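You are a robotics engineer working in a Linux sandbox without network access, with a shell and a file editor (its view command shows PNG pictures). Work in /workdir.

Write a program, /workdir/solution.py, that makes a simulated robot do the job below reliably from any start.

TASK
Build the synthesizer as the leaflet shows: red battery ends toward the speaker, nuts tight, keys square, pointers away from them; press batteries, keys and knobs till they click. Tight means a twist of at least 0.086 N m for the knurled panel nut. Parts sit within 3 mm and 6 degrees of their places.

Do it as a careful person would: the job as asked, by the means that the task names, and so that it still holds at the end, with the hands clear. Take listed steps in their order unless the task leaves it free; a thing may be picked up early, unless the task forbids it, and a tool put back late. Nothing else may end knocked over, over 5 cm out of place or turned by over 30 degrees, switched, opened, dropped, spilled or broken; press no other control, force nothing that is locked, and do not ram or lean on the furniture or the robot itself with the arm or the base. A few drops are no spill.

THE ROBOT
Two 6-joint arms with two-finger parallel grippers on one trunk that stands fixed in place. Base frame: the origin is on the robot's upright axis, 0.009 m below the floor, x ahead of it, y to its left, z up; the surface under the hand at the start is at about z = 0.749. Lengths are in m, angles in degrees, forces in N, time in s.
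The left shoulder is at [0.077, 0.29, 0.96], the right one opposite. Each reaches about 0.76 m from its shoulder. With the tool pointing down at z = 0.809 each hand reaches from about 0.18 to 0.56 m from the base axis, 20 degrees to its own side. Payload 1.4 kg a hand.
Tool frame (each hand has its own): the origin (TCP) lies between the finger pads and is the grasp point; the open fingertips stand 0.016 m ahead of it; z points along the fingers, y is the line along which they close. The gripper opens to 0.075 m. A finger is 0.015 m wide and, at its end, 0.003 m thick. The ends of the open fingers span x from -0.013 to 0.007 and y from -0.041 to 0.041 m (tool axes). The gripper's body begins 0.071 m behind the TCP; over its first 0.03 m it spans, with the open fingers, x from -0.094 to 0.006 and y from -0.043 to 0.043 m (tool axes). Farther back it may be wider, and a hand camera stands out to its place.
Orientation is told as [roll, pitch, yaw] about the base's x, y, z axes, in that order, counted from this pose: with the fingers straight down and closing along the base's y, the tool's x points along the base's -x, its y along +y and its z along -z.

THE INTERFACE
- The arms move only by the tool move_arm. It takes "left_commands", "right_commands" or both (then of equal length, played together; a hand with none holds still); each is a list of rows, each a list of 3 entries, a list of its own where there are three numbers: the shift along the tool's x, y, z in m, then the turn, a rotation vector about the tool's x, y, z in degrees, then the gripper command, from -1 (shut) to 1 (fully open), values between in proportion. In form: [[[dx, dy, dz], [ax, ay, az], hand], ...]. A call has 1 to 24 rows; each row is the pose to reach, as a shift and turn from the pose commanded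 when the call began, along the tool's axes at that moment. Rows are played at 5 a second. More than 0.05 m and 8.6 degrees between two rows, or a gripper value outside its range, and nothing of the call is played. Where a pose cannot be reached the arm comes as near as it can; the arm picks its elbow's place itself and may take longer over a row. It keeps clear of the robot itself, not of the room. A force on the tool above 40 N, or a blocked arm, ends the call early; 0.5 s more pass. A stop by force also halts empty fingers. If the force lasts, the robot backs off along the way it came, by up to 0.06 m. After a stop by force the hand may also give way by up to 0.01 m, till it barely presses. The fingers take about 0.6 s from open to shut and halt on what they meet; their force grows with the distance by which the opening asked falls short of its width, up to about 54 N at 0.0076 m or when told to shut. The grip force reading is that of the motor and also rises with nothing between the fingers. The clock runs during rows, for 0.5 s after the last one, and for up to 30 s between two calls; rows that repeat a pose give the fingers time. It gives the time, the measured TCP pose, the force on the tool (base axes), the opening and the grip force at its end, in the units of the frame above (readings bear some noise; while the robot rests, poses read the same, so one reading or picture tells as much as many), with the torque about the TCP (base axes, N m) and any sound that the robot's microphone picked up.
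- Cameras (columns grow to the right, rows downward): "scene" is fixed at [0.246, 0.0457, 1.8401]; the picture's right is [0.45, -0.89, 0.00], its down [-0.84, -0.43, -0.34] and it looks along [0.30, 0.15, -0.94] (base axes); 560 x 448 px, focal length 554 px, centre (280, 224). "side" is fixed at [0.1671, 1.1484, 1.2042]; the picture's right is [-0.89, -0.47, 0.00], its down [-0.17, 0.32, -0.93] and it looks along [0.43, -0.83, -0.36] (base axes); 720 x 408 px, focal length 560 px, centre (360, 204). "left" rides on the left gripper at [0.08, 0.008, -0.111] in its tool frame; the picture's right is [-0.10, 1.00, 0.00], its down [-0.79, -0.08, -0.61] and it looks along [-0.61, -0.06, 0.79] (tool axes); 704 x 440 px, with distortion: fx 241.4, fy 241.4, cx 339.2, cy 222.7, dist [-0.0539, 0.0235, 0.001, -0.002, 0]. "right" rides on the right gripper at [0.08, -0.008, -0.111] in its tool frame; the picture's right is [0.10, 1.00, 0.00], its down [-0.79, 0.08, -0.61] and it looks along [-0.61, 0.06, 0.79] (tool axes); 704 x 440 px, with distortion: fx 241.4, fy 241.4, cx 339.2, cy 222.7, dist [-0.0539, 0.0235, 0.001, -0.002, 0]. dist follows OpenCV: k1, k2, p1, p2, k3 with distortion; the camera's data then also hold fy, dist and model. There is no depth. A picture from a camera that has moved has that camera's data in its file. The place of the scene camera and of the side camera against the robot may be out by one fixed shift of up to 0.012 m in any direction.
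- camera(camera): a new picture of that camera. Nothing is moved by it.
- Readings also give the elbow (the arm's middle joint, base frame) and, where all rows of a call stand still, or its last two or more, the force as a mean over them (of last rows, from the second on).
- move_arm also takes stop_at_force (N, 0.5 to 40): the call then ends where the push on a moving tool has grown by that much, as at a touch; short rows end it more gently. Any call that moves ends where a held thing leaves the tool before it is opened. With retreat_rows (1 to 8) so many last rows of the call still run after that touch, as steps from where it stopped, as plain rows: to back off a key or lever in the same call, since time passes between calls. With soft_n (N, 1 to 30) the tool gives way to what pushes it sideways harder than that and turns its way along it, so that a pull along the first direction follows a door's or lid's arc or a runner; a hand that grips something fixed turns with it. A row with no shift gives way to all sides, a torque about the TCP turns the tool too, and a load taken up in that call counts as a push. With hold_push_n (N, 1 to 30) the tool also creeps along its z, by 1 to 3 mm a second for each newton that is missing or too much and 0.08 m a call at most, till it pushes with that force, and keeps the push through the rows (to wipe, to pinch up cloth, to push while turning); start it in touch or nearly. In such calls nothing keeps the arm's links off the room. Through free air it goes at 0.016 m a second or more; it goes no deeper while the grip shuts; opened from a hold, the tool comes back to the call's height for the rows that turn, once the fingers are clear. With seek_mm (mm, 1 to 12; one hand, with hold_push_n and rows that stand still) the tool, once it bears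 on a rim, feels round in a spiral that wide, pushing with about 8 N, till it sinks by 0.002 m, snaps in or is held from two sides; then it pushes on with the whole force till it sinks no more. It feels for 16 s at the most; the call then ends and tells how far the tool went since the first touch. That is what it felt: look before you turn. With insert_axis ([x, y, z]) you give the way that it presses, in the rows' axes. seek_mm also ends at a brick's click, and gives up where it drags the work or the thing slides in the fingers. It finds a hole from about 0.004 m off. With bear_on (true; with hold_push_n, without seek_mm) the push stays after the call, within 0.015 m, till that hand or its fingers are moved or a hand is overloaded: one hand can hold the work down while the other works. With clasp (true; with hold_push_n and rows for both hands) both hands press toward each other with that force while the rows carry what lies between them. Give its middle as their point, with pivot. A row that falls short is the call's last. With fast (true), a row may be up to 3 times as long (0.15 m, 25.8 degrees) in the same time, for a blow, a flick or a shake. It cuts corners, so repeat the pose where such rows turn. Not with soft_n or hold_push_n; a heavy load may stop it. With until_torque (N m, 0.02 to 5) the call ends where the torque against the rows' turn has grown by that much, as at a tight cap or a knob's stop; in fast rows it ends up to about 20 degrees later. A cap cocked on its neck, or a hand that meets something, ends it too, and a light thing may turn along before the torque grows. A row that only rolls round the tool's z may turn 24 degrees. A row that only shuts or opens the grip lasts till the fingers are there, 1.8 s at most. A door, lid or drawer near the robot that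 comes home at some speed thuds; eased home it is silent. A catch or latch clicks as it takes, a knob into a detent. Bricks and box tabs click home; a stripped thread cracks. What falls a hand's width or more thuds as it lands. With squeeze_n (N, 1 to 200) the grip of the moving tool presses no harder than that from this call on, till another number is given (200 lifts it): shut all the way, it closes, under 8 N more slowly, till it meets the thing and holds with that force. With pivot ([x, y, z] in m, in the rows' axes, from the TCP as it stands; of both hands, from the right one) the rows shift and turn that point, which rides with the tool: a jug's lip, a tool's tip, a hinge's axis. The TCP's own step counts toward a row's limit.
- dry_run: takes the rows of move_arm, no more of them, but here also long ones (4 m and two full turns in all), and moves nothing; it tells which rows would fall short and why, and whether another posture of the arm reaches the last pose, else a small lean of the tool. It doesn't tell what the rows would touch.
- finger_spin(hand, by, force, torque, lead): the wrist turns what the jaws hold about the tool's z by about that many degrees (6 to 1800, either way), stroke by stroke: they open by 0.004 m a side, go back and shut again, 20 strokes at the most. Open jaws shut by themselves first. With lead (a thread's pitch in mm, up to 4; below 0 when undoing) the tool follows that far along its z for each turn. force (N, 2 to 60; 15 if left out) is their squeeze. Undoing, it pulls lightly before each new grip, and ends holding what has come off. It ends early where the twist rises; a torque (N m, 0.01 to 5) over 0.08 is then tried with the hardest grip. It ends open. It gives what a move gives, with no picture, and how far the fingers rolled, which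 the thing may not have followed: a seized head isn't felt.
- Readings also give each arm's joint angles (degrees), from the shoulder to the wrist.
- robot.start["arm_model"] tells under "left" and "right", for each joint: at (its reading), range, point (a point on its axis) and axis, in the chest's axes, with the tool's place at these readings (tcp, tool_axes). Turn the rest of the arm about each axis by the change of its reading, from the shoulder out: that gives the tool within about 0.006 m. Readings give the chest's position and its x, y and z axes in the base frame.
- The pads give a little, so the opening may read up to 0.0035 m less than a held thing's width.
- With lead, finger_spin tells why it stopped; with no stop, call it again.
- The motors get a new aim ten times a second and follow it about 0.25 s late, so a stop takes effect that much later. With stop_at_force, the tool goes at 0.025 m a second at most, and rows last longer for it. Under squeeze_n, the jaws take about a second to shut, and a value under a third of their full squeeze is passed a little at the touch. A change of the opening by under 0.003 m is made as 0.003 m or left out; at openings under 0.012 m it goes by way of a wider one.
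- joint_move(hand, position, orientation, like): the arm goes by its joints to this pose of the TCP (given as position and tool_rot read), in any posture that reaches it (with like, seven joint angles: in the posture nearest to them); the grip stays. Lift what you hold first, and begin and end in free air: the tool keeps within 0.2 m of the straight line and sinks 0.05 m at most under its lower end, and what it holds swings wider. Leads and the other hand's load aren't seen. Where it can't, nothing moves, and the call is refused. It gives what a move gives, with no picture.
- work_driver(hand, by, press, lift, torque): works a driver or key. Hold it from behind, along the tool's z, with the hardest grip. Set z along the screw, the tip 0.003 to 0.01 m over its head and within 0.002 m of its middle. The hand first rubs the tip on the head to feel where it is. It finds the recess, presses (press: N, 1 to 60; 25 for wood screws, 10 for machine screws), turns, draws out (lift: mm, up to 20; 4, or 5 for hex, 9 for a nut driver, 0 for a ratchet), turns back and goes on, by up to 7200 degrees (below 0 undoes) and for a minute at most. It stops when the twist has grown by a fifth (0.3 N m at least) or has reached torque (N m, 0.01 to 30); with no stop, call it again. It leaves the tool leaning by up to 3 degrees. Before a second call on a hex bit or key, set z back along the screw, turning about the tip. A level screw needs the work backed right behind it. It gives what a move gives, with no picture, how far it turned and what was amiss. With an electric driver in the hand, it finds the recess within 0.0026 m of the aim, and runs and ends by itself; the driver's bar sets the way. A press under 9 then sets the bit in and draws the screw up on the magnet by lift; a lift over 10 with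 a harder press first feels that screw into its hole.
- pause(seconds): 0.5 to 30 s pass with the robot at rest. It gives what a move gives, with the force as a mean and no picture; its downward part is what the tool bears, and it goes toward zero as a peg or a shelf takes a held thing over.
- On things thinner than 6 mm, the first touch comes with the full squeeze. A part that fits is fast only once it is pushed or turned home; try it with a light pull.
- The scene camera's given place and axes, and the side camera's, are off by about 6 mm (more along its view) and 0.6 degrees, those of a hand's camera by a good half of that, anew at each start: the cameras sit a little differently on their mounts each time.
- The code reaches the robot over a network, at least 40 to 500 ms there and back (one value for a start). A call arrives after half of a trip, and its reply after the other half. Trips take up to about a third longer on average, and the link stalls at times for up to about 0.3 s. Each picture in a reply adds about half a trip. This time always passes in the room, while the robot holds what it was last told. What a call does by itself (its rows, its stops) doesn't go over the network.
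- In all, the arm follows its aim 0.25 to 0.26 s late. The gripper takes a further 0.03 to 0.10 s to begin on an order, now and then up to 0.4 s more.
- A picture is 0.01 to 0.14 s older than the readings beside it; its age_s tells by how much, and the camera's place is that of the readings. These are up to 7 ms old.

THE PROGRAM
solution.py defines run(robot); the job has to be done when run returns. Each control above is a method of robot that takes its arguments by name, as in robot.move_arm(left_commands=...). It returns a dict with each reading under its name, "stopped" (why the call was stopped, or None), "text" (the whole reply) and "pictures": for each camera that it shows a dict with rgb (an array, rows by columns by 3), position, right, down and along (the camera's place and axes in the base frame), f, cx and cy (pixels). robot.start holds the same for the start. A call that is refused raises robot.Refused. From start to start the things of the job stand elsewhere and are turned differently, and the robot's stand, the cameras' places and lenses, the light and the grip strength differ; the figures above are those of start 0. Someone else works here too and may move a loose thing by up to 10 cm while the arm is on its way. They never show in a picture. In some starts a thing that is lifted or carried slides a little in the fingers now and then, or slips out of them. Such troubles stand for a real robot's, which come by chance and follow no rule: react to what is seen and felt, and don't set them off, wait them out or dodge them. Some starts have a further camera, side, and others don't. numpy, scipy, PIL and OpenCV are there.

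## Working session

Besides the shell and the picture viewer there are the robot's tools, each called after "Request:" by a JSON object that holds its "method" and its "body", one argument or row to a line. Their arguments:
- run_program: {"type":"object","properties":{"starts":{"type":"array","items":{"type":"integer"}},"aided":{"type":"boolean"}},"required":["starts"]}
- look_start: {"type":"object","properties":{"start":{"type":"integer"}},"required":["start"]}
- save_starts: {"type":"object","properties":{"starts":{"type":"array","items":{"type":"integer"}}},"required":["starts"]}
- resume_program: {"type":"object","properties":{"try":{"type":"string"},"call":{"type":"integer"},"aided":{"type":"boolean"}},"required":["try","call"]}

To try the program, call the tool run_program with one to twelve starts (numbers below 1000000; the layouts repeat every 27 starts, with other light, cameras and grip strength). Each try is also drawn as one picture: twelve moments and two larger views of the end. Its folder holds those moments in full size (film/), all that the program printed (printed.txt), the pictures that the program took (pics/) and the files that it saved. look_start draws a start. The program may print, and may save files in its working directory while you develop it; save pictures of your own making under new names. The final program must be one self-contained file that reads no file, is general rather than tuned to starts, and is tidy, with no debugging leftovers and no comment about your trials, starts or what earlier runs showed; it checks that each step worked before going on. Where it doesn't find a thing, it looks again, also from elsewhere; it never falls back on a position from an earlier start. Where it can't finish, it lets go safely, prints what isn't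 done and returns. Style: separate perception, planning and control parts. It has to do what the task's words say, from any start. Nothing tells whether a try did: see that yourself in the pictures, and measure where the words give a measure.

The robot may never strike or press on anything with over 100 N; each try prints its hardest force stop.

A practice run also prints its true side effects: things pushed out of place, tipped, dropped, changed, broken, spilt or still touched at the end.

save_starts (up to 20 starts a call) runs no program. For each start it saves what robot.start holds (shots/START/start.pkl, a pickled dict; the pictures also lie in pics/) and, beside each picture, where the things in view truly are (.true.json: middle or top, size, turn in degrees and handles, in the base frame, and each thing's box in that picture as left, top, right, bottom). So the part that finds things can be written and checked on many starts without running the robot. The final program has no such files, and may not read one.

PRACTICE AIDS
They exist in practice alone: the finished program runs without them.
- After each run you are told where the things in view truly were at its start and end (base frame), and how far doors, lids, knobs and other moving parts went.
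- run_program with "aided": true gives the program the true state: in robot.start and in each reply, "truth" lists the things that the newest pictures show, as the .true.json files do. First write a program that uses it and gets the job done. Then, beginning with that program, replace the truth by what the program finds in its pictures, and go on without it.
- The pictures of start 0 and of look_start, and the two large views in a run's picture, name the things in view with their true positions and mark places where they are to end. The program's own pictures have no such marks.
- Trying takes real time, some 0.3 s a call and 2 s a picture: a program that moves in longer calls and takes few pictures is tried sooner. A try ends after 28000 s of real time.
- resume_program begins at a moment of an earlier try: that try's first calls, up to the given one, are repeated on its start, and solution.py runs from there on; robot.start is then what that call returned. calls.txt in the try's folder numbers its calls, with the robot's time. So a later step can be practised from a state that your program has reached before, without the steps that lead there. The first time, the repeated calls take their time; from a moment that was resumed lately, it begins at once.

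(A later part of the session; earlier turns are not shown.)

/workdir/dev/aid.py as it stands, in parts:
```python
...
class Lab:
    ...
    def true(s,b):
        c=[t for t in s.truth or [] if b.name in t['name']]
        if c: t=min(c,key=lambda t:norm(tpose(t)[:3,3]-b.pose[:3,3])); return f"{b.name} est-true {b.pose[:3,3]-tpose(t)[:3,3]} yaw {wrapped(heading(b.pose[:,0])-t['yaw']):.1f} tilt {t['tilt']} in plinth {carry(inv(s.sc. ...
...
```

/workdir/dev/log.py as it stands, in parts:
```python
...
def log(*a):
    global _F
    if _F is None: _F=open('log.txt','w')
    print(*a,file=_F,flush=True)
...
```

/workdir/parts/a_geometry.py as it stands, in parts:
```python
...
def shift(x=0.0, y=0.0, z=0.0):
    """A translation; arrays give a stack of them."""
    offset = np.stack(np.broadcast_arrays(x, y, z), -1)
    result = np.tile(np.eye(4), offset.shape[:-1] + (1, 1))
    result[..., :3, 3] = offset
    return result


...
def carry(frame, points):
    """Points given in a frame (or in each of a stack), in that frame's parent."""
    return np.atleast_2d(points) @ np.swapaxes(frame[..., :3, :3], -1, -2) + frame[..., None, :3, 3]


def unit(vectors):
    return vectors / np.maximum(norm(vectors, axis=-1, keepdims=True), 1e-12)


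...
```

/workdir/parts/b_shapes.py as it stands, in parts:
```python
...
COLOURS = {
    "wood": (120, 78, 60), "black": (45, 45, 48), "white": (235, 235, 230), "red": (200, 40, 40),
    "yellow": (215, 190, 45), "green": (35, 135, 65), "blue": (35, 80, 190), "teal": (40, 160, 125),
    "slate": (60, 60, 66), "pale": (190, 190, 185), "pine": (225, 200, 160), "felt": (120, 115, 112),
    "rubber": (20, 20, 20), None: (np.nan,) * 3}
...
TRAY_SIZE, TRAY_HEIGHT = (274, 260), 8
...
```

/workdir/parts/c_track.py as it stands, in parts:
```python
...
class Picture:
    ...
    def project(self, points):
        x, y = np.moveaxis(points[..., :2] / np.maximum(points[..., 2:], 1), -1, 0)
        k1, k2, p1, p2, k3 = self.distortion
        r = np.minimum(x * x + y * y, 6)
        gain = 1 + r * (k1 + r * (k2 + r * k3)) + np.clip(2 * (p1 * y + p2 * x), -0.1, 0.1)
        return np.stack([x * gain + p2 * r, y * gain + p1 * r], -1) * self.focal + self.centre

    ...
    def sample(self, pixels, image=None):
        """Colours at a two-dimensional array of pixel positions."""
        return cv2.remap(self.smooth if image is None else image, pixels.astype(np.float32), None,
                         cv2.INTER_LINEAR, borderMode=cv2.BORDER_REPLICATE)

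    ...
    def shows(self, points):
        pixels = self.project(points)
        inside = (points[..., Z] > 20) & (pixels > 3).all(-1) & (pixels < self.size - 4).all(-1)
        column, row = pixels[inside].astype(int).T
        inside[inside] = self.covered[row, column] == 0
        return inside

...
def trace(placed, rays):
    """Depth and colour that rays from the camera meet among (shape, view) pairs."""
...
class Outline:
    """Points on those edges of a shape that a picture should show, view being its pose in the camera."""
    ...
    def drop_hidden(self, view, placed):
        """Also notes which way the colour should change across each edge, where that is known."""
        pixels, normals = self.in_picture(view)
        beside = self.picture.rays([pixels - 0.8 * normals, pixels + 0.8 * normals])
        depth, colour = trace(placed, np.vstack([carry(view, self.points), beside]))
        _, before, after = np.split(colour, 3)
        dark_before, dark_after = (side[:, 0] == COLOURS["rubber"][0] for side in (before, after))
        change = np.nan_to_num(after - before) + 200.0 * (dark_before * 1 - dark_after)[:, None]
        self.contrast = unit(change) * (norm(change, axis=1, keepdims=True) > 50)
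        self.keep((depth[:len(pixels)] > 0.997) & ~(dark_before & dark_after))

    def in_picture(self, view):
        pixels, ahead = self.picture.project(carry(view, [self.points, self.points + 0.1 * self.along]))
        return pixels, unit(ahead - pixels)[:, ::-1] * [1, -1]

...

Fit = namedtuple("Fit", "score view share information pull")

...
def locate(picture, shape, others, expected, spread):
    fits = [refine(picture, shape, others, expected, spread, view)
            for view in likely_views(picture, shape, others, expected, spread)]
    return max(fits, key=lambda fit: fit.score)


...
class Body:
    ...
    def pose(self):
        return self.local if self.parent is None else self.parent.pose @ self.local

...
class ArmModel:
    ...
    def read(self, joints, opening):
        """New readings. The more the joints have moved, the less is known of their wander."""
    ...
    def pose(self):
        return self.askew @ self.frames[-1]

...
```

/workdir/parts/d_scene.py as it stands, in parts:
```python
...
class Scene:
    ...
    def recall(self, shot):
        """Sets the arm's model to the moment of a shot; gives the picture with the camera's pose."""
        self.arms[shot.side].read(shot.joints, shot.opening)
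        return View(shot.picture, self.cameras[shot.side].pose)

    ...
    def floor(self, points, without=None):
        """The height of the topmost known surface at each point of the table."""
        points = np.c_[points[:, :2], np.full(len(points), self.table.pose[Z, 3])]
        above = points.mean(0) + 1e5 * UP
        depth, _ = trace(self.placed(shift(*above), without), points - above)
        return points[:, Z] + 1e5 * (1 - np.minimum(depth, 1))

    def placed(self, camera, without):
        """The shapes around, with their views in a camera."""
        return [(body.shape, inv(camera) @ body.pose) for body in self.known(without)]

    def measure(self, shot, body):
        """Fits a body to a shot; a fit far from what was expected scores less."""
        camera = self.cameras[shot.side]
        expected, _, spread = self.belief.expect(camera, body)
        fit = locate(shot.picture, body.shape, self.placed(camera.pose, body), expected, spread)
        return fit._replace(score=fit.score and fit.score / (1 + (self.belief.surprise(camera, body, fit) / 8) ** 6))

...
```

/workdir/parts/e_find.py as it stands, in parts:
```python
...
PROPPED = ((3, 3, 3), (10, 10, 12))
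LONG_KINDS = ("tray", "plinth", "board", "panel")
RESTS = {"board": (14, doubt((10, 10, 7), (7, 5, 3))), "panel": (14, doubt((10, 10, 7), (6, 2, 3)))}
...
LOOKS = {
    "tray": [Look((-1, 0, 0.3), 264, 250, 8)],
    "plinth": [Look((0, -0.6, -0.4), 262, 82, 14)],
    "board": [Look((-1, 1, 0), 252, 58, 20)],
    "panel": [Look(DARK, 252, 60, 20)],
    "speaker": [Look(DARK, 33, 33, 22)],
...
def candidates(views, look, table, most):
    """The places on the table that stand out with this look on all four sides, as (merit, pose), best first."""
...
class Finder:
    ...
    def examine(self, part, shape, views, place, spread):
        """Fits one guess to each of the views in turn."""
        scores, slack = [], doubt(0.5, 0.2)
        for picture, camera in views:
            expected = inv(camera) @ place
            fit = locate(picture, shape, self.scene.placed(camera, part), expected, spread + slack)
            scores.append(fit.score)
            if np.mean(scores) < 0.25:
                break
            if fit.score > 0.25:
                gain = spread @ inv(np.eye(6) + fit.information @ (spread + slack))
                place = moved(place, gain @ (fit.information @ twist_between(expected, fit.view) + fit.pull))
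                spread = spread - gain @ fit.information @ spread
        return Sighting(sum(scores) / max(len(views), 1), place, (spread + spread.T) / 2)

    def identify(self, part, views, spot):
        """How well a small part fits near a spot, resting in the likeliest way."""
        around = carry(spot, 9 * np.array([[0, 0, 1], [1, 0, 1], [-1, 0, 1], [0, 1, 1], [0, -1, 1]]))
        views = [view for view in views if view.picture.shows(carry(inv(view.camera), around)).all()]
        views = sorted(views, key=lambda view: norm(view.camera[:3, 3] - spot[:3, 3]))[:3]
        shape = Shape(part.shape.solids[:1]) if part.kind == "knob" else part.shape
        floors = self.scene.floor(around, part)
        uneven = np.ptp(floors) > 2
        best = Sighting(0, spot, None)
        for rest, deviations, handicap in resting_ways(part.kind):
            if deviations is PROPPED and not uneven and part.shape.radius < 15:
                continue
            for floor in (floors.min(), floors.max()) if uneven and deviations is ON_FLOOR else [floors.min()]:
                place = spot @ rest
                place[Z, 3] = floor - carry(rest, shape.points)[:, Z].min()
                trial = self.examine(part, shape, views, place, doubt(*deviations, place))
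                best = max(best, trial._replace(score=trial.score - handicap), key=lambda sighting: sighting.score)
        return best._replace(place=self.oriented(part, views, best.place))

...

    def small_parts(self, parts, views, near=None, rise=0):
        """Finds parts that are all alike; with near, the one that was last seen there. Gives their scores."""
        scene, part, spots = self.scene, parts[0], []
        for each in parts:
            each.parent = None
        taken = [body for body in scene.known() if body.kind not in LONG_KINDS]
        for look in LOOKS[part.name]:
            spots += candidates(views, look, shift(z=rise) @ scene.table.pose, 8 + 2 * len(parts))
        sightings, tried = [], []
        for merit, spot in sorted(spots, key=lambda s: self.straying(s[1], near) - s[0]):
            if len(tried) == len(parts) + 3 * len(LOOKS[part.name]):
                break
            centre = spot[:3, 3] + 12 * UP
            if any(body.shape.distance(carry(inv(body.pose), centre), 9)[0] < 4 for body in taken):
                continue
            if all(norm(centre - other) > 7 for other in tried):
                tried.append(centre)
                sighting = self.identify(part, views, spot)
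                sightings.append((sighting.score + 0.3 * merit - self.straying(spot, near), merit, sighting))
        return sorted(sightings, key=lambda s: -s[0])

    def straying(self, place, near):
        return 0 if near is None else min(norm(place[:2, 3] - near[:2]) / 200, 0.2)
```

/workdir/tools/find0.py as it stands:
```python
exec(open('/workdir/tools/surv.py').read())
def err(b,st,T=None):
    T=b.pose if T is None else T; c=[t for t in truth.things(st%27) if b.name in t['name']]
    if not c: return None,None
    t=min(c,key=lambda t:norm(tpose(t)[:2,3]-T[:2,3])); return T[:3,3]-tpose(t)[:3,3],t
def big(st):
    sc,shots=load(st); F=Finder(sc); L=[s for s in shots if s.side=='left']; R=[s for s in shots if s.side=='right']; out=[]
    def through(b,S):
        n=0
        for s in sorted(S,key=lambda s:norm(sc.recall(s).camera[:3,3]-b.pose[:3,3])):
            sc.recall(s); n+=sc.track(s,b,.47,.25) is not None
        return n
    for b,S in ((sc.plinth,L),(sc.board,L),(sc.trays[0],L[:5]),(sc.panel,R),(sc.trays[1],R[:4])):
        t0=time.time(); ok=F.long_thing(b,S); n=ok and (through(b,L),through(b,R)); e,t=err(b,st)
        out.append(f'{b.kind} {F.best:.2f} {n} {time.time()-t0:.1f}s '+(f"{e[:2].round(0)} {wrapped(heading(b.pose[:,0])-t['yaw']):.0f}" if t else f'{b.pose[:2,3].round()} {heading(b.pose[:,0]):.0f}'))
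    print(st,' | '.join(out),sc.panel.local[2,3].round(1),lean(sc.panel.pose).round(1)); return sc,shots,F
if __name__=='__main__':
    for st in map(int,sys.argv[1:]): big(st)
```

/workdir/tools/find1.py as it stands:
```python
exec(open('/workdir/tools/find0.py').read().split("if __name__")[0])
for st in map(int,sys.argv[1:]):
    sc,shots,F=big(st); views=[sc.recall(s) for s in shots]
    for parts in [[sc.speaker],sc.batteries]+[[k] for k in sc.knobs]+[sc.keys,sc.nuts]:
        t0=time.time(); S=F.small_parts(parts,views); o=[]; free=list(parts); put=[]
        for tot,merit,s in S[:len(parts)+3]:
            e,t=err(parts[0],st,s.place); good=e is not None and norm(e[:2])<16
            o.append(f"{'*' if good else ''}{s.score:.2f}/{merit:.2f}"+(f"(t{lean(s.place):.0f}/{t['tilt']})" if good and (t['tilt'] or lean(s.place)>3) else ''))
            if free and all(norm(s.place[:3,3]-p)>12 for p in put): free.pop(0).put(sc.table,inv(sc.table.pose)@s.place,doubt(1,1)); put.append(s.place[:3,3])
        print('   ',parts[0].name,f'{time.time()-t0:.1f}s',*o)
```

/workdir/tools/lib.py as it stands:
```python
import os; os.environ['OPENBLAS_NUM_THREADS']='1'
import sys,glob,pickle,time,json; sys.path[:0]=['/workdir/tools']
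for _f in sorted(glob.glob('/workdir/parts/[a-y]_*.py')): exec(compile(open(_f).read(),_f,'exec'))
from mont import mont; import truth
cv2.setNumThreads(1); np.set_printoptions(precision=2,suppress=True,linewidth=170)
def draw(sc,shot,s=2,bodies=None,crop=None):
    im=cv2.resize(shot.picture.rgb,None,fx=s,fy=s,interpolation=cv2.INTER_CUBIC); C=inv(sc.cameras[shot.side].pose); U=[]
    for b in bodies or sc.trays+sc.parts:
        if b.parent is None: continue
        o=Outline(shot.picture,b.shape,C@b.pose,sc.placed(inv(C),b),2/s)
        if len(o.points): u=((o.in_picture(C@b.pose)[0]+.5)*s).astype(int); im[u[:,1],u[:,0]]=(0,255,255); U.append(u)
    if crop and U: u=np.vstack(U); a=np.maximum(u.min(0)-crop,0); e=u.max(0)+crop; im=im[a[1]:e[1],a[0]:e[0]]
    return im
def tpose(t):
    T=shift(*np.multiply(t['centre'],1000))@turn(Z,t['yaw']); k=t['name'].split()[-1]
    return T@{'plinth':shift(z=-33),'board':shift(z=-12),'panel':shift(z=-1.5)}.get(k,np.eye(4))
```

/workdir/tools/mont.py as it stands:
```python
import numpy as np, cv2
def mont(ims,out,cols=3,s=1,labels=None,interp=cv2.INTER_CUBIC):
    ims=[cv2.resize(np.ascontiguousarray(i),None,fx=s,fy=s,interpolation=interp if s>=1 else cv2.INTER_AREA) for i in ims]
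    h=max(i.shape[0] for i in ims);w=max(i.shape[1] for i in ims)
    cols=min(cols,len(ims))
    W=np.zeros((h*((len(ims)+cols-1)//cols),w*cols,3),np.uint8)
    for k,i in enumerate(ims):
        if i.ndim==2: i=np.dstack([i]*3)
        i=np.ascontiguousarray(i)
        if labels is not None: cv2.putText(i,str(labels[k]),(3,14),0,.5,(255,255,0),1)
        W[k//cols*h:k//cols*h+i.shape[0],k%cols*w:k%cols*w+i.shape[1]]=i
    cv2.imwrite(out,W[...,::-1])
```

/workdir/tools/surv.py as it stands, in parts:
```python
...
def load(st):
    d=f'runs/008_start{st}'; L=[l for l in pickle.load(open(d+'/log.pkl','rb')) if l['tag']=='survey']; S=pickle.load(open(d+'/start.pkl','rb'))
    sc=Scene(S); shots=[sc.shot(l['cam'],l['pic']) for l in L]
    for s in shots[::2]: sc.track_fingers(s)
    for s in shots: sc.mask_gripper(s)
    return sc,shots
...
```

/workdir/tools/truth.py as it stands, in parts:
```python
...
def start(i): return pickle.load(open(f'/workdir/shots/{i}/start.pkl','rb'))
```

```bash
cd /workdir && cat >> tools/lib.py <<'E'
def chips(sc,views,shape,place,n=3,size=96,mm=22,without=None,dots=True):
    V=[v for v in views if v.picture.shows(carry(inv(v.camera),place[:3,3])).all()]; V=sorted(V,key=lambda v:norm(v.camera[:3,3]-place[:3,3]))[:n]; out=[]
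    for p,c in V:
        view=inv(c)@place; u=p.project(view[:3,3]); s=size/2/(mm*p.focal/view[2,3]); M=np.array([[s,0,size/2-s*u[0]],[0,s,size/2-s*u[1]]])
        im=cv2.warpAffine(p.rgb,M,(size,size),flags=cv2.INTER_CUBIC); o=Outline(p,shape,view,sc.placed(c,without),4/s)
        if len(o.points) and dots: q=np.clip(np.rint(o.in_picture(view)[0]*s+M[:,2]),0,size-1).astype(int); im[q[:,1],q[:,0]]=(255,0,255)
        out.append(im)
    return np.hstack(out+[np.zeros((size,size,3),np.uint8)]*(n-len(out)))
E
python - <<'E'
s=open('/workdir/tools/find1.py').read()
s=s.replace("views=[sc.recall(s) for s in shots]","views=[sc.recall(s) for s in shots]; I=[];Lb=[]")
s=s.replace("            if free and","            if s.score>.45 or good: I.append(chips(sc,views,parts[0].shape,s.place)); Lb.append(parts[0].name[:3]+' '+o[-1])\n            if free and")
s+="    mont(I,f'/tmp/f{st}.png',6,1,Lb)\n"
open('/workdir/tools/find1.py','w').write(s)
E
(python tools/find1.py 28  > /tmp/o1 2>&1 & python tools/find1.py 39 > /tmp/o2 2>&1; wait); python -c "
import cv2,numpy as np
cv2.imwrite('/tmp/a.png',np.vstack([cv2.imread(f'/tmp/f{s}.png') for s in (28,39)]))"
```

```text
(no output)
```

View /tmp/a.png

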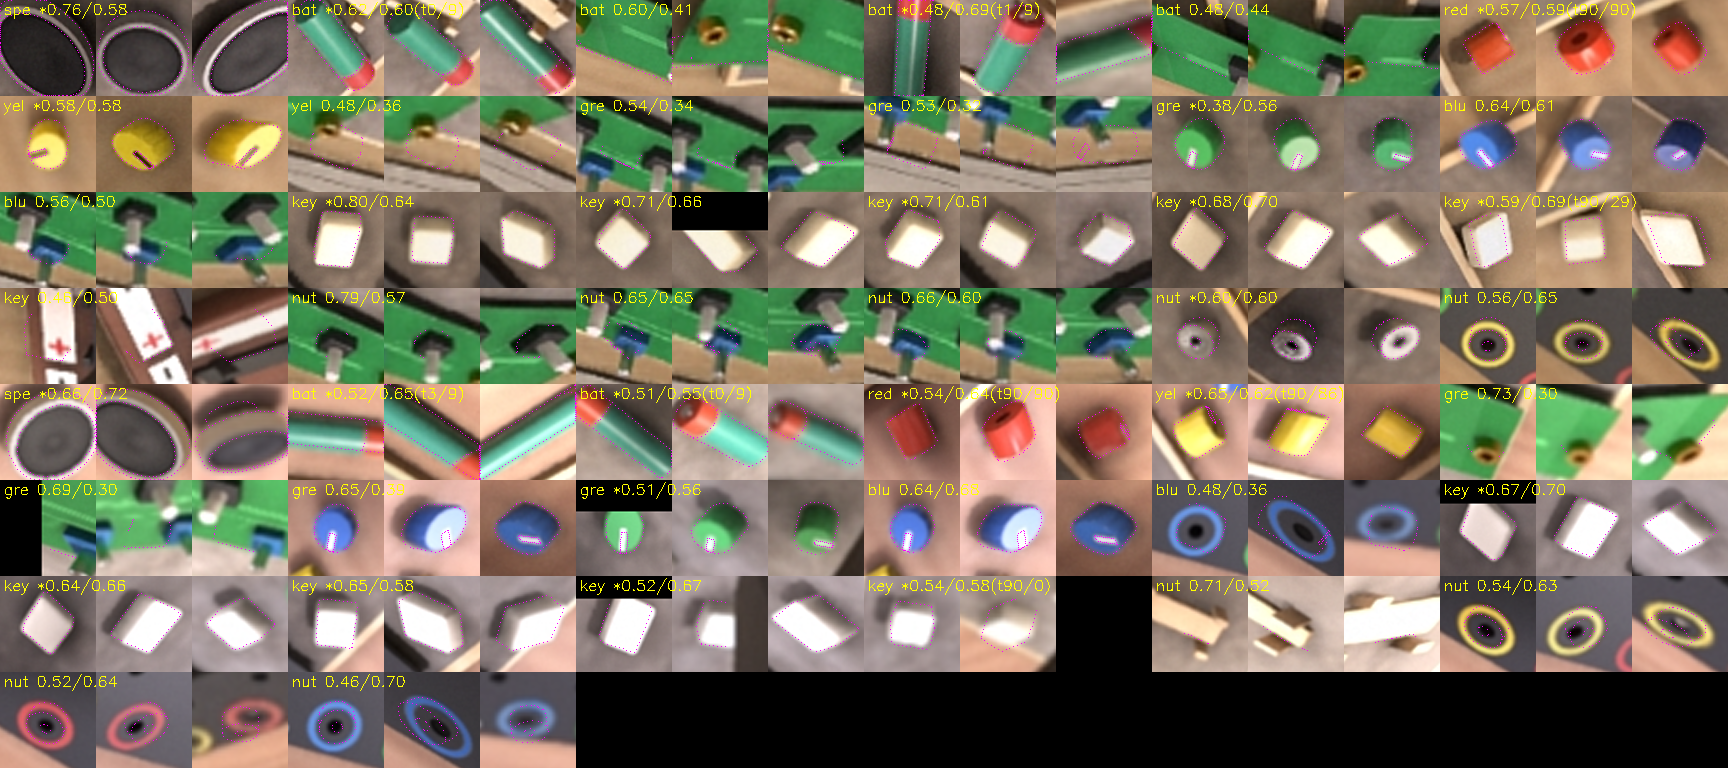

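```bash
cd /workdir && python - <<'E'
s=open('parts/c_track.py').read()
s=s.replace('''Fit = namedtuple("Fit"''','''def likeness(picture, shape, view, others):
    """The share of a shape's visible area that has about the hue it should have."""
    grid = np.mgrid[-1:1:13j, -1:1:13j, :1].reshape(3, -1).T
    rays = view[:3, 3] + 0.8 * shape.radius * grid
    depth, colour = trace([(shape, view)], rays)
    shown = (depth < trace(others, rays)[0]) & picture.shows(rays)
    if not shown.any():
        return 0
    seen, wanted = np.log([picture.sample(picture.project(rays[None, shown]))[0] + 25, np.nan_to_num(colour[shown]) + 25])
    seen, wanted = seen - seen.mean(1, keepdims=True), wanted - wanted.mean(1, keepdims=True)
    along = (seen * unit(wanted)).sum(1)
    return np.where(norm(wanted, axis=1) < 0.2, norm(seen, axis=1) < 0.3,
                    (along > 0.85 * norm(seen, axis=1)) & (along > 0.3 * norm(wanted, axis=1))).mean()


Fit = namedtuple("Fit"''')
open('parts/c_track.py','w').write(s)
s=open('parts/e_find.py').read()
s=s.replace('''            expected = inv(camera) @ place
            fit = locate(picture, shape, self.scene.placed(camera, part), expected, spread + slack)
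            scores.append(fit.score)
            if np.mean(scores) < 0.25:
                break
''','''            expected, others = inv(camera) @ place, self.scene.placed(camera, part)
            fit = locate(picture, shape, others, expected, spread + slack)
            scores.append(fit.score * min(fit.share / 0.5, 1) * min(likeness(picture, shape, fit.view, others) + 0.3, 1))
            if np.mean(scores) < 0.15:
                break
''')
a=s.index('    def small_parts')
s=s[:a]+'''    def small_parts(self, parts, views, near=None, rise=0):
        """Finds parts that are all alike; with near, the one that was last seen there. Gives their scores."""
        scene, part, spots = self.scene, parts[0], []
        for each in parts:
            each.parent = None
        for look in LOOKS[part.name]:
            spots += candidates(views, look, shift(z=rise) @ scene.table.pose, 100)
        centres = np.array([spot[:3, 3] for _, spot in spots])
        heights = np.max([scene.floor(centres + offset) for offset in AROUND], 0) - scene.table.pose[Z, 3]
        spots = [(merit - 0.3 * (height > rise + TRAY_HEIGHT + 2) - self.straying(spot, near), spot)
                 for (merit, spot), height in zip(spots, heights)]
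        sightings, tried = [], []
        for merit, spot in sorted(spots, key=lambda s: -s[0]):
            if len(tried) == len(parts) + 3 * len(LOOKS[part.name]):
                break
            if all(norm(spot[:3, 3] - other) > 7 for other in tried):
                tried.append(spot[:3, 3])
                sighting = self.identify(part, views, spot)
                sightings.append((sighting.score + 0.5 * merit, merit, sighting))
        return sorted(sightings, key=lambda s: -s[0])

    def straying(self, place, near):
        return 0 if near is None else min(norm(place[:2, 3] - near[:2]) / 200, 0.2)
'''
s=s.replace("carry(spot, 9 * np.array([[0, 0, 1], [1, 0, 1], [-1, 0, 1], [0, 1, 1], [0, -1, 1]]))","carry(spot, AROUND)")
s=s.replace("LONG_KINDS =","AROUND = 9 * np.array([[0, 0, 1], [1, 0, 1], [-1, 0, 1], [0, 1, 1], [0, -1, 1]])\nLONG_KINDS =")
open('parts/e_find.py','w').write(s)
E
sed -i 's/s.score>.45 or good/(s.score>.35) != good or (good and (t["tilt"]>10 or lean(s.place)>5 or parts[0].kind=="nut"))/' tools/find1.py
(python tools/find1.py 28 33 36 > /tmp/o1 2>&1 & python tools/find1.py 39 49 53 > /tmp/o2 2>&1; wait); cat /tmp/o1 /tmp/o2 | cut -c1-150 | grep -v speaker
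```

```text
28 plinth 0.74 (3, 3) 1.7s [-4. -4.] -0 | board 0.80 (5, 1) 1.3s [-8. -3.] -0 | tray 0.67 (6, 0) 0.8s [580. 453.] -13 | panel 0.81 (2, 5) 1.2s [-8. -5
    battery 0.4s *0.59/0.60(t0/9) *0.43/0.69(t1/9) 0.03/0.34 0.05/0.27 0.01/0.34
    red knob 1.2s *0.57/0.59(t90/90) 0.30/0.32 0.15/0.21 0.12/0.23
    yellow knob 0.5s *0.58/0.58 0.30/0.30 0.28/0.20 0.02/0.34
    green knob 0.7s *0.34/0.56 0.17/0.19 0.05/0.25 0.02/0.15
    blue knob 0.8s 0.58/0.61 0.16/0.47 0.03/0.43 0.01/0.36
    key 2.3s *0.80/0.64 *0.71/0.66 *0.68/0.70 *0.71/0.61 *0.59/0.69(t90/29) 0.54/0.46 0.28/0.37 0.15/0.46
    nut 6.3s *0.60/0.60 *0.53/0.69(t90/90) *0.60/0.48 0.48/0.42 0.36/0.45
33 plinth 0.75 (5, 3) 1.8s [1. 1.] 1 | board 0.73 (4, 1) 1.4s [-2.  0.] 1 | tray 0.57 (4, 0) 2.0s [481. 578.] 6 | panel 0.78 (0, 2) 1.2s [4. 1.] 1 | t
    battery 0.4s *0.62/0.71(t1/90) *0.45/0.66(t0/9) 0.05/0.44 0.07/0.37 0.04/0.37
    red knob 1.2s *0.71/0.58 0.45/0.20 0.32/0.26 0.03/0.28
    yellow knob 0.6s *0.49/0.63 0.32/0.18 0.28/0.21 0.03/0.39
    green knob 0.9s 0.49/0.38 *0.22/0.49 0.21/0.31 0.02/0.35
    blue knob 0.4s 0.48/0.61 0.07/0.29 0.02/0.27 0.01/0.26
    key 1.4s *0.57/0.53 *0.58/0.48 *0.52/0.48 *0.48/0.48 *0.44/0.53 0.22/0.36 0.18/0.39 0.09/0.38
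    nut 4.1s 0.64/0.44 *0.54/0.62 *0.50/0.69(t90/90) 0.60/0.44 0.52/0.44
36 plinth 0.65 (3, 2) 5.4s [3. 4.] 0 | board 0.73 (5, 2) 1.3s [-1.  7.] 1 | tray 0.65 (4, 2) 2.0s [573. 393.] 0 | panel 0.82 (2, 5) 1.2s [2. 7.] 1 | t
    battery 0.4s *0.59/0.72(t1/9) *0.41/0.69(t1/9) 0.32/0.39 0.09/0.40 0.04/0.38
    red knob 0.9s *0.65/0.61 0.48/0.25 0.02/0.25 0.03/0.17
    yellow knob 0.7s *0.74/0.67 0.29/0.23 0.28/0.25 0.30/0.19
    green knob 1.2s *0.57/0.65 0.45/0.30 0.51/0.17 0.22/0.41
    blue knob 0.6s 0.77/0.72 0.17/0.49 0.14/0.52 0.05/0.54
    key 2.0s *0.74/0.66 *0.69/0.70 *0.68/0.70(t90/90) *0.73/0.60 *0.68/0.59 0.34/0.69 0.29/0.47 0.17/0.49
    nut 5.4s *0.64/0.70 *0.66/0.59 *0.66/0.50 0.42/0.49 0.44/0.45
39 plinth 0.70 (4, 3) 1.7s [4. 3.] -0 | board 0.74 (5, 2) 1.3s [4. 4.] 0 | tray 0.57 (3, 1) 1.9s [584. 329.] -14 | panel 0.83 (2, 4) 1.2s [4. 3.] 0 | 
    battery 0.4s *0.47/0.55(t0/9) *0.41/0.65(t3/9) 0.03/0.32 0.01/0.34 0.02/0.22
    red knob 0.9s *0.54/0.64(t90/90) 0.36/0.24 0.12/0.18 0.09/0.16
    yellow knob 0.6s *0.65/0.62(t90/86) 0.17/0.27 0.14/0.21 0.03/0.39
    green knob 0.7s *0.48/0.56 0.19/0.39 0.19/0.19 0.09/0.21
    blue knob 0.5s 0.58/0.68 0.09/0.36 0.02/0.23 0.01/0.22
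    key 2.0s *0.67/0.70 *0.64/0.66 *0.65/0.58 *0.52/0.67 *0.54/0.58(t90/0) 0.32/0.43 0.32/0.37 0.30/0.37
    nut 6.4s *0.48/0.48 *0.40/0.55 0.47/0.39 0.45/0.41 0.46/0.40
49 plinth 0.78 (4, 4) 1.8s [-3. -1.] -0 | board 0.74 (4, 2) 1.1s [-4. -1.] -0 | tray 0.59 (7, 4) 2.0s [690. 337.] -27 | panel 0.82 (2, 4) 1.1s [-5.  2
    battery 0.4s *0.60/0.63(t0/9) *0.63/0.54(t1/9) 0.02/0.39 0.03/0.29 0.03/0.20
    red knob 1.0s *0.60/0.61 0.43/0.23 0.30/0.14 0.01/0.25
    yellow knob 0.6s *0.62/0.63 0.14/0.48 0.22/0.19 0.20/0.20
    green knob 1.0s *0.32/0.62(t90/0) 0.29/0.15 0.21/0.28 0.04/0.14
    blue knob 0.5s 0.59/0.68 0.04/0.52 0.04/0.50 0.03/0.29
    key 1.3s *0.74/0.66 *0.71/0.68 *0.69/0.61 *0.65/0.64 *0.60/0.64 0.39/0.55 0.42/0.49 0.36/0.55
    nut 5.0s *0.62/0.65 *0.55/0.67 0.46/0.46 0.45/0.44 0.40/0.54
53 plinth 0.71 (4, 3) 1.5s [-7.  3.] -0 | board 0.50 False 5.1s [-378. -149.] -73 | tray 0.60 (4, 0) 1.9s [658. 471.] -17 | panel 0.84 (2, 5) 1.2s [-6
    battery 0.4s *0.56/0.74(t0/9) *0.46/0.56(t1/9) 0.11/0.36 0.09/0.30 0.04/0.40
    red knob 1.1s *0.61/0.62 0.45/0.36 0.17/0.29 0.14/0.30
    yellow knob 0.8s *0.66/0.76(t90/86) 0.16/0.21 0.13/0.26 0.02/0.39
    green knob 0.9s *0.50/0.56 0.49/0.22 0.25/0.22 0.18/0.26
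    blue knob 0.7s 0.62/0.63 0.13/0.34 0.03/0.31 0.02/0.30
    key 2.6s *0.77/0.65 *0.68/0.70(t40/35) *0.69/0.65 *0.64/0.57 *0.57/0.53 0.40/0.39 0.23/0.41 0.18/0.52
    nut 5.6s *0.67/0.66 *0.67/0.45 *0.54/0.66 *0.54/0.44 0.49/0.45
```

```bash
cd /workdir && python -c "
import cv2,numpy as np
cv2.imwrite('/tmp/a.png',np.vstack([cv2.imread(f'/tmp/f{s}.png') for s in (28,33,36,39,49)]))"
```

```text
(no output)
```

View /tmp/a.png

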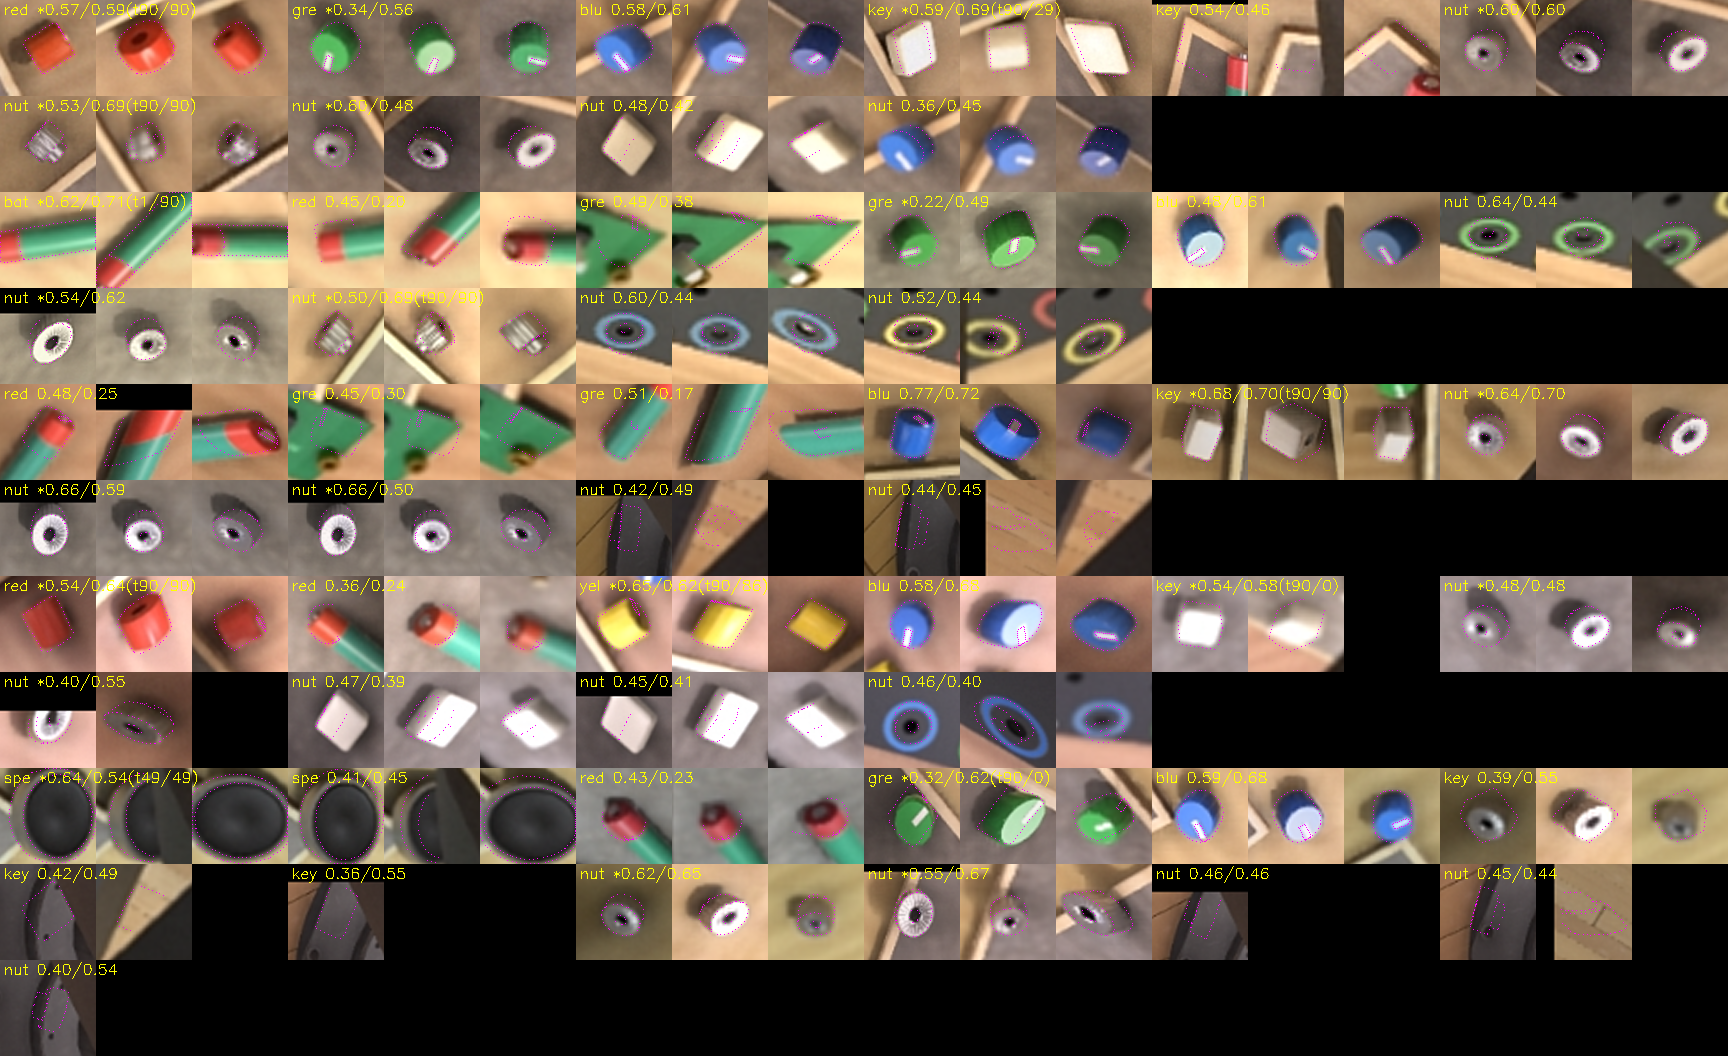

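```bash
cd /workdir && python - <<'E'
s=open('parts/c_track.py').read()
s=s.replace('''        self.contrast = unit(change) * (norm(change, axis=1, keepdims=True) > 50)
''','''        hue = change - 0.8 * change.mean(1, keepdims=True)
        change = np.where(norm(hue, axis=1, keepdims=True) > 55, hue, change)
        self.contrast = unit(change) * (norm(change, axis=1, keepdims=True) > 50)
''')
open('parts/c_track.py','w').write(s)
s=open('parts/d_scene.py').read()
s=s.replace("fit) / 8) ** 6))","fit) / 7) ** 4))")
open('parts/d_scene.py','w').write(s)
E
(python tools/find1.py 28 33 36 > /tmp/o1 2>&1 & python tools/find1.py 39 49 53 > /tmp/o2 2>&1; wait); cat /tmp/o1 /tmp/o2 | grep -E "plinth|green|nut|batt" | sed 's/ [0-9.]*s / /g'
```

```text
28 plinth 0.73 (3, 3) [-4. -4.] -0 | board 0.80 (5, 1) [-7. -4.] -0 | tray 0.70 (6, 0) [581. 452.] -13 | panel 0.81 (2, 5) [-8. -6.] -0 | tray 0.76 (4, 6) [ 472. -105.] -11 18.3 1.7
    battery *0.57/0.60(t1/9) *0.47/0.69(t2/9) 0.05/0.34 0.02/0.34 0.03/0.28
    green knob *0.42/0.56 0.16/0.19 0.05/0.25 0.00/0.15
    nut *0.60/0.62 *0.53/0.69(t90/90) *0.60/0.48 0.42/0.41 0.40/0.45
33 plinth 0.74 (5, 2) [-0.  1.] 1 | board 0.71 (4, 1) [-3.  0.] 1 | tray 0.56 (4, 0) [479. 579.] 6 | panel 0.69 (4, 5) [-1.  2.] 1 | tray 0.68 (5, 6) [563.  17.] 8 18.8 2.3
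    battery *0.56/0.66(t1/9) *0.45/0.71(t2/90) 0.04/0.44 0.04/0.37 0.01/0.37
    green knob 0.57/0.38 0.48/0.47 0.45/0.48 *0.23/0.49
    nut *0.54/0.64 *0.49/0.69(t90/90) 0.50/0.64 0.47/0.52 0.40/0.63
36 plinth 0.65 (3, 2) [3. 5.] 0 | board 0.73 (5, 2) [-1.  6.] 1 | tray 0.67 (4, 3) [572. 393.] 0 | panel 0.82 (2, 5) [2. 8.] 1 | tray 0.73 (3, 4) [ 540. -177.] -2 18.7 2.1
    battery *0.61/0.69(t1/9) *0.47/0.72(t0/9) 0.05/0.40 0.03/0.38 0.01/0.18
    green knob *0.56/0.65 0.51/0.16 0.43/0.17 0.22/0.41
    nut *0.65/0.70 *0.66/0.58 *0.67/0.50 0.44/0.52 0.43/0.49
39 plinth 0.69 (4, 3) [4. 3.] -0 | board 0.74 (5, 2) [4. 4.] 0 | tray 0.55 (3, 1) [584. 329.] -14 | panel 0.83 (2, 4) [4. 3.] 0 | tray 0.67 (1, 2) [ 440. -230.] -15 17.6 1.6
    battery *0.50/0.65(t0/9) *0.43/0.55(t1/9) 0.02/0.32 0.01/0.34 0.02/0.22
    green knob *0.48/0.56 0.19/0.39 0.19/0.19 0.09/0.21
    nut *0.49/0.48 *0.42/0.55 0.46/0.40 0.46/0.39 0.45/0.41
49 plinth 0.78 (4, 4) [-2. -1.] -0 | board 0.75 (4, 2) [-3. -2.] -0 | tray 0.57 (7, 4) [692. 334.] -27 | panel 0.82 (2, 4) [-5. -0.] -0 | tray 0.68 (3, 4) [ 552. -218.] -15 18.3 2.2
    battery *0.60/0.63(t0/9) *0.55/0.54(t0/9) 0.15/0.20 0.02/0.39 0.02/0.29
    green knob *0.47/0.62 0.38/0.15 0.21/0.28 0.08/0.14
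    nut *0.62/0.65 *0.55/0.69 0.45/0.50 0.45/0.43 0.38/0.53
53 plinth 0.71 (4, 3) [-7.  3.] -0 | board 0.50 False [-378. -149.] -73 | tray 0.59 (4, 1) [658. 472.] -17 | panel 0.84 (2, 5) [-6.  4.] 0 | tray 0.81 (3, 5) [524. -81.] -13 17.5 2.0
    battery *0.63/0.74(t1/9) *0.39/0.56(t1/9) 0.07/0.37 0.02/0.40 0.03/0.30
    green knob *0.49/0.56 0.49/0.22 0.26/0.22 0.17/0.25
    nut *0.66/0.64 *0.54/0.66 *0.59/0.45 0.49/0.45 0.44/0.42
```

```bash
cd /workdir && cat > /tmp/v.py <<'E'
exec(open('/workdir/tools/lib.py').read())
def hue(c):
    c=np.log(np.array(c,float)+25); c=c-c.mean(-1,keepdims=True); return np.degrees(np.arctan2((c[...,1]-c[...,2])/2**.5,(2*c[...,0]-c[...,1]-c[...,2])/6**.5))%360,norm(c,axis=-1)
for k in ('red','yellow','green','blue','teal'): print(k,np.round(hue(COLOURS[k]),2))
out={}
for i in list(range(31))+list(range(1000,1014)):
    S=truth.start(i)
    for cam in ('left','right'):
        fs=glob.glob(f'shots/{i}/pics/*{cam}.true.json')
        if not fs: continue
        for t in json.load(open(fs[0]))['things']:
            if 'knob' in t['name'] or 'battery' in t['name'] or 'key' in t['name']:
                l,tp,r,b=t['box']; 
                if r-l<12 or l<2 or tp<2 or b>190 or r>700: continue
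                cx,cy=(l+r)//2,(tp+b)//2; p=S['pictures'][cam]['rgb'][cy-3:cy+4,cx-3:cx+4].reshape(-1,3); h,s=hue(p); out.setdefault(t['name'],[]).append((np.median((h+40)%360-40),np.median(s)))
for k,v in out.items(): print(k,len(v),np.percentile(v,[0,5,25,50,75,95,100],axis=0).T)
E
python /tmp/v.py
```

```text
red [0.   1.01]
yellow [55.37  0.96]
green [144.29   0.7 ]
blue [214.06   0.9 ]
teal [169.08   0.78]Traceback (most recent call last):
  File "/tmp/v.py", line 13, in <module>
    l,tp,r,b=t['box'];
             ~^^^^^^^
KeyError: 'box'
```

```bash
cd /workdir && python -c "
import json;print(json.load(open('shots/0/pics/000_right.true.json'))['things'][0])"; K=$(python -c "
import json;print([k for k in json.load(open('shots/0/pics/000_right.true.json'))['things'][0] if 'box' in k or 'pix' in k][0])"); sed -i "s/t\['box'\]/map(int,t['$K'])/" /tmp/v.py; python /tmp/v.py | tail -n +6
```

```text
{'name': 'synthesizer plinth', 'centre': [0.487, 0.237, 0.782], 'size': [0.26, 0.08, 0.066], 'yaw': 44.0, 'tilt': 0, 'foot_top_z': [0.749, 0.815], 'box': [442, 209, 529, 322]}Traceback (most recent call last):
  File "/tmp/v.py", line 13, in <module>
    l,tp,r,b=map(int,t['box']);
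                     ~^^^^^^^
KeyError: 'box'
```

```bash
cd /workdir && sed -i "s/t\['box'\]/t.get('box',[0]*4)/" /tmp/v.py; python /tmp/v.py | tail -n +6
```

```text
red knob 39 [[-13.89 -11.67  -1.81  10.97  13.39  18.97  21.34]
 [  0.16   0.28   0.47   0.61   0.72   0.86   0.88]]
yellow knob 54 [[44.95 45.84 49.65 53.66 56.59 60.   60.  ]
 [ 0.25  0.52  0.63  0.73  0.87  1.16  1.29]]
battery 43 [[142.62 148.92 156.36 162.13 167.35 173.1  180.35]
 [  0.29   0.32   0.39   0.43   0.48   0.56   0.58]]
green knob 37 [[105.88 110.92 117.52 124.85 130.88 138.95 144.73]
 [  0.19   0.2    0.35   0.41   0.48   0.52   0.57]]
key cap 8 [[ 23.61  27.62  45.53  80.24  93.3  112.29 120.  ]
 [  0.03   0.03   0.04   0.07   0.09   0.14   0.17]]
```

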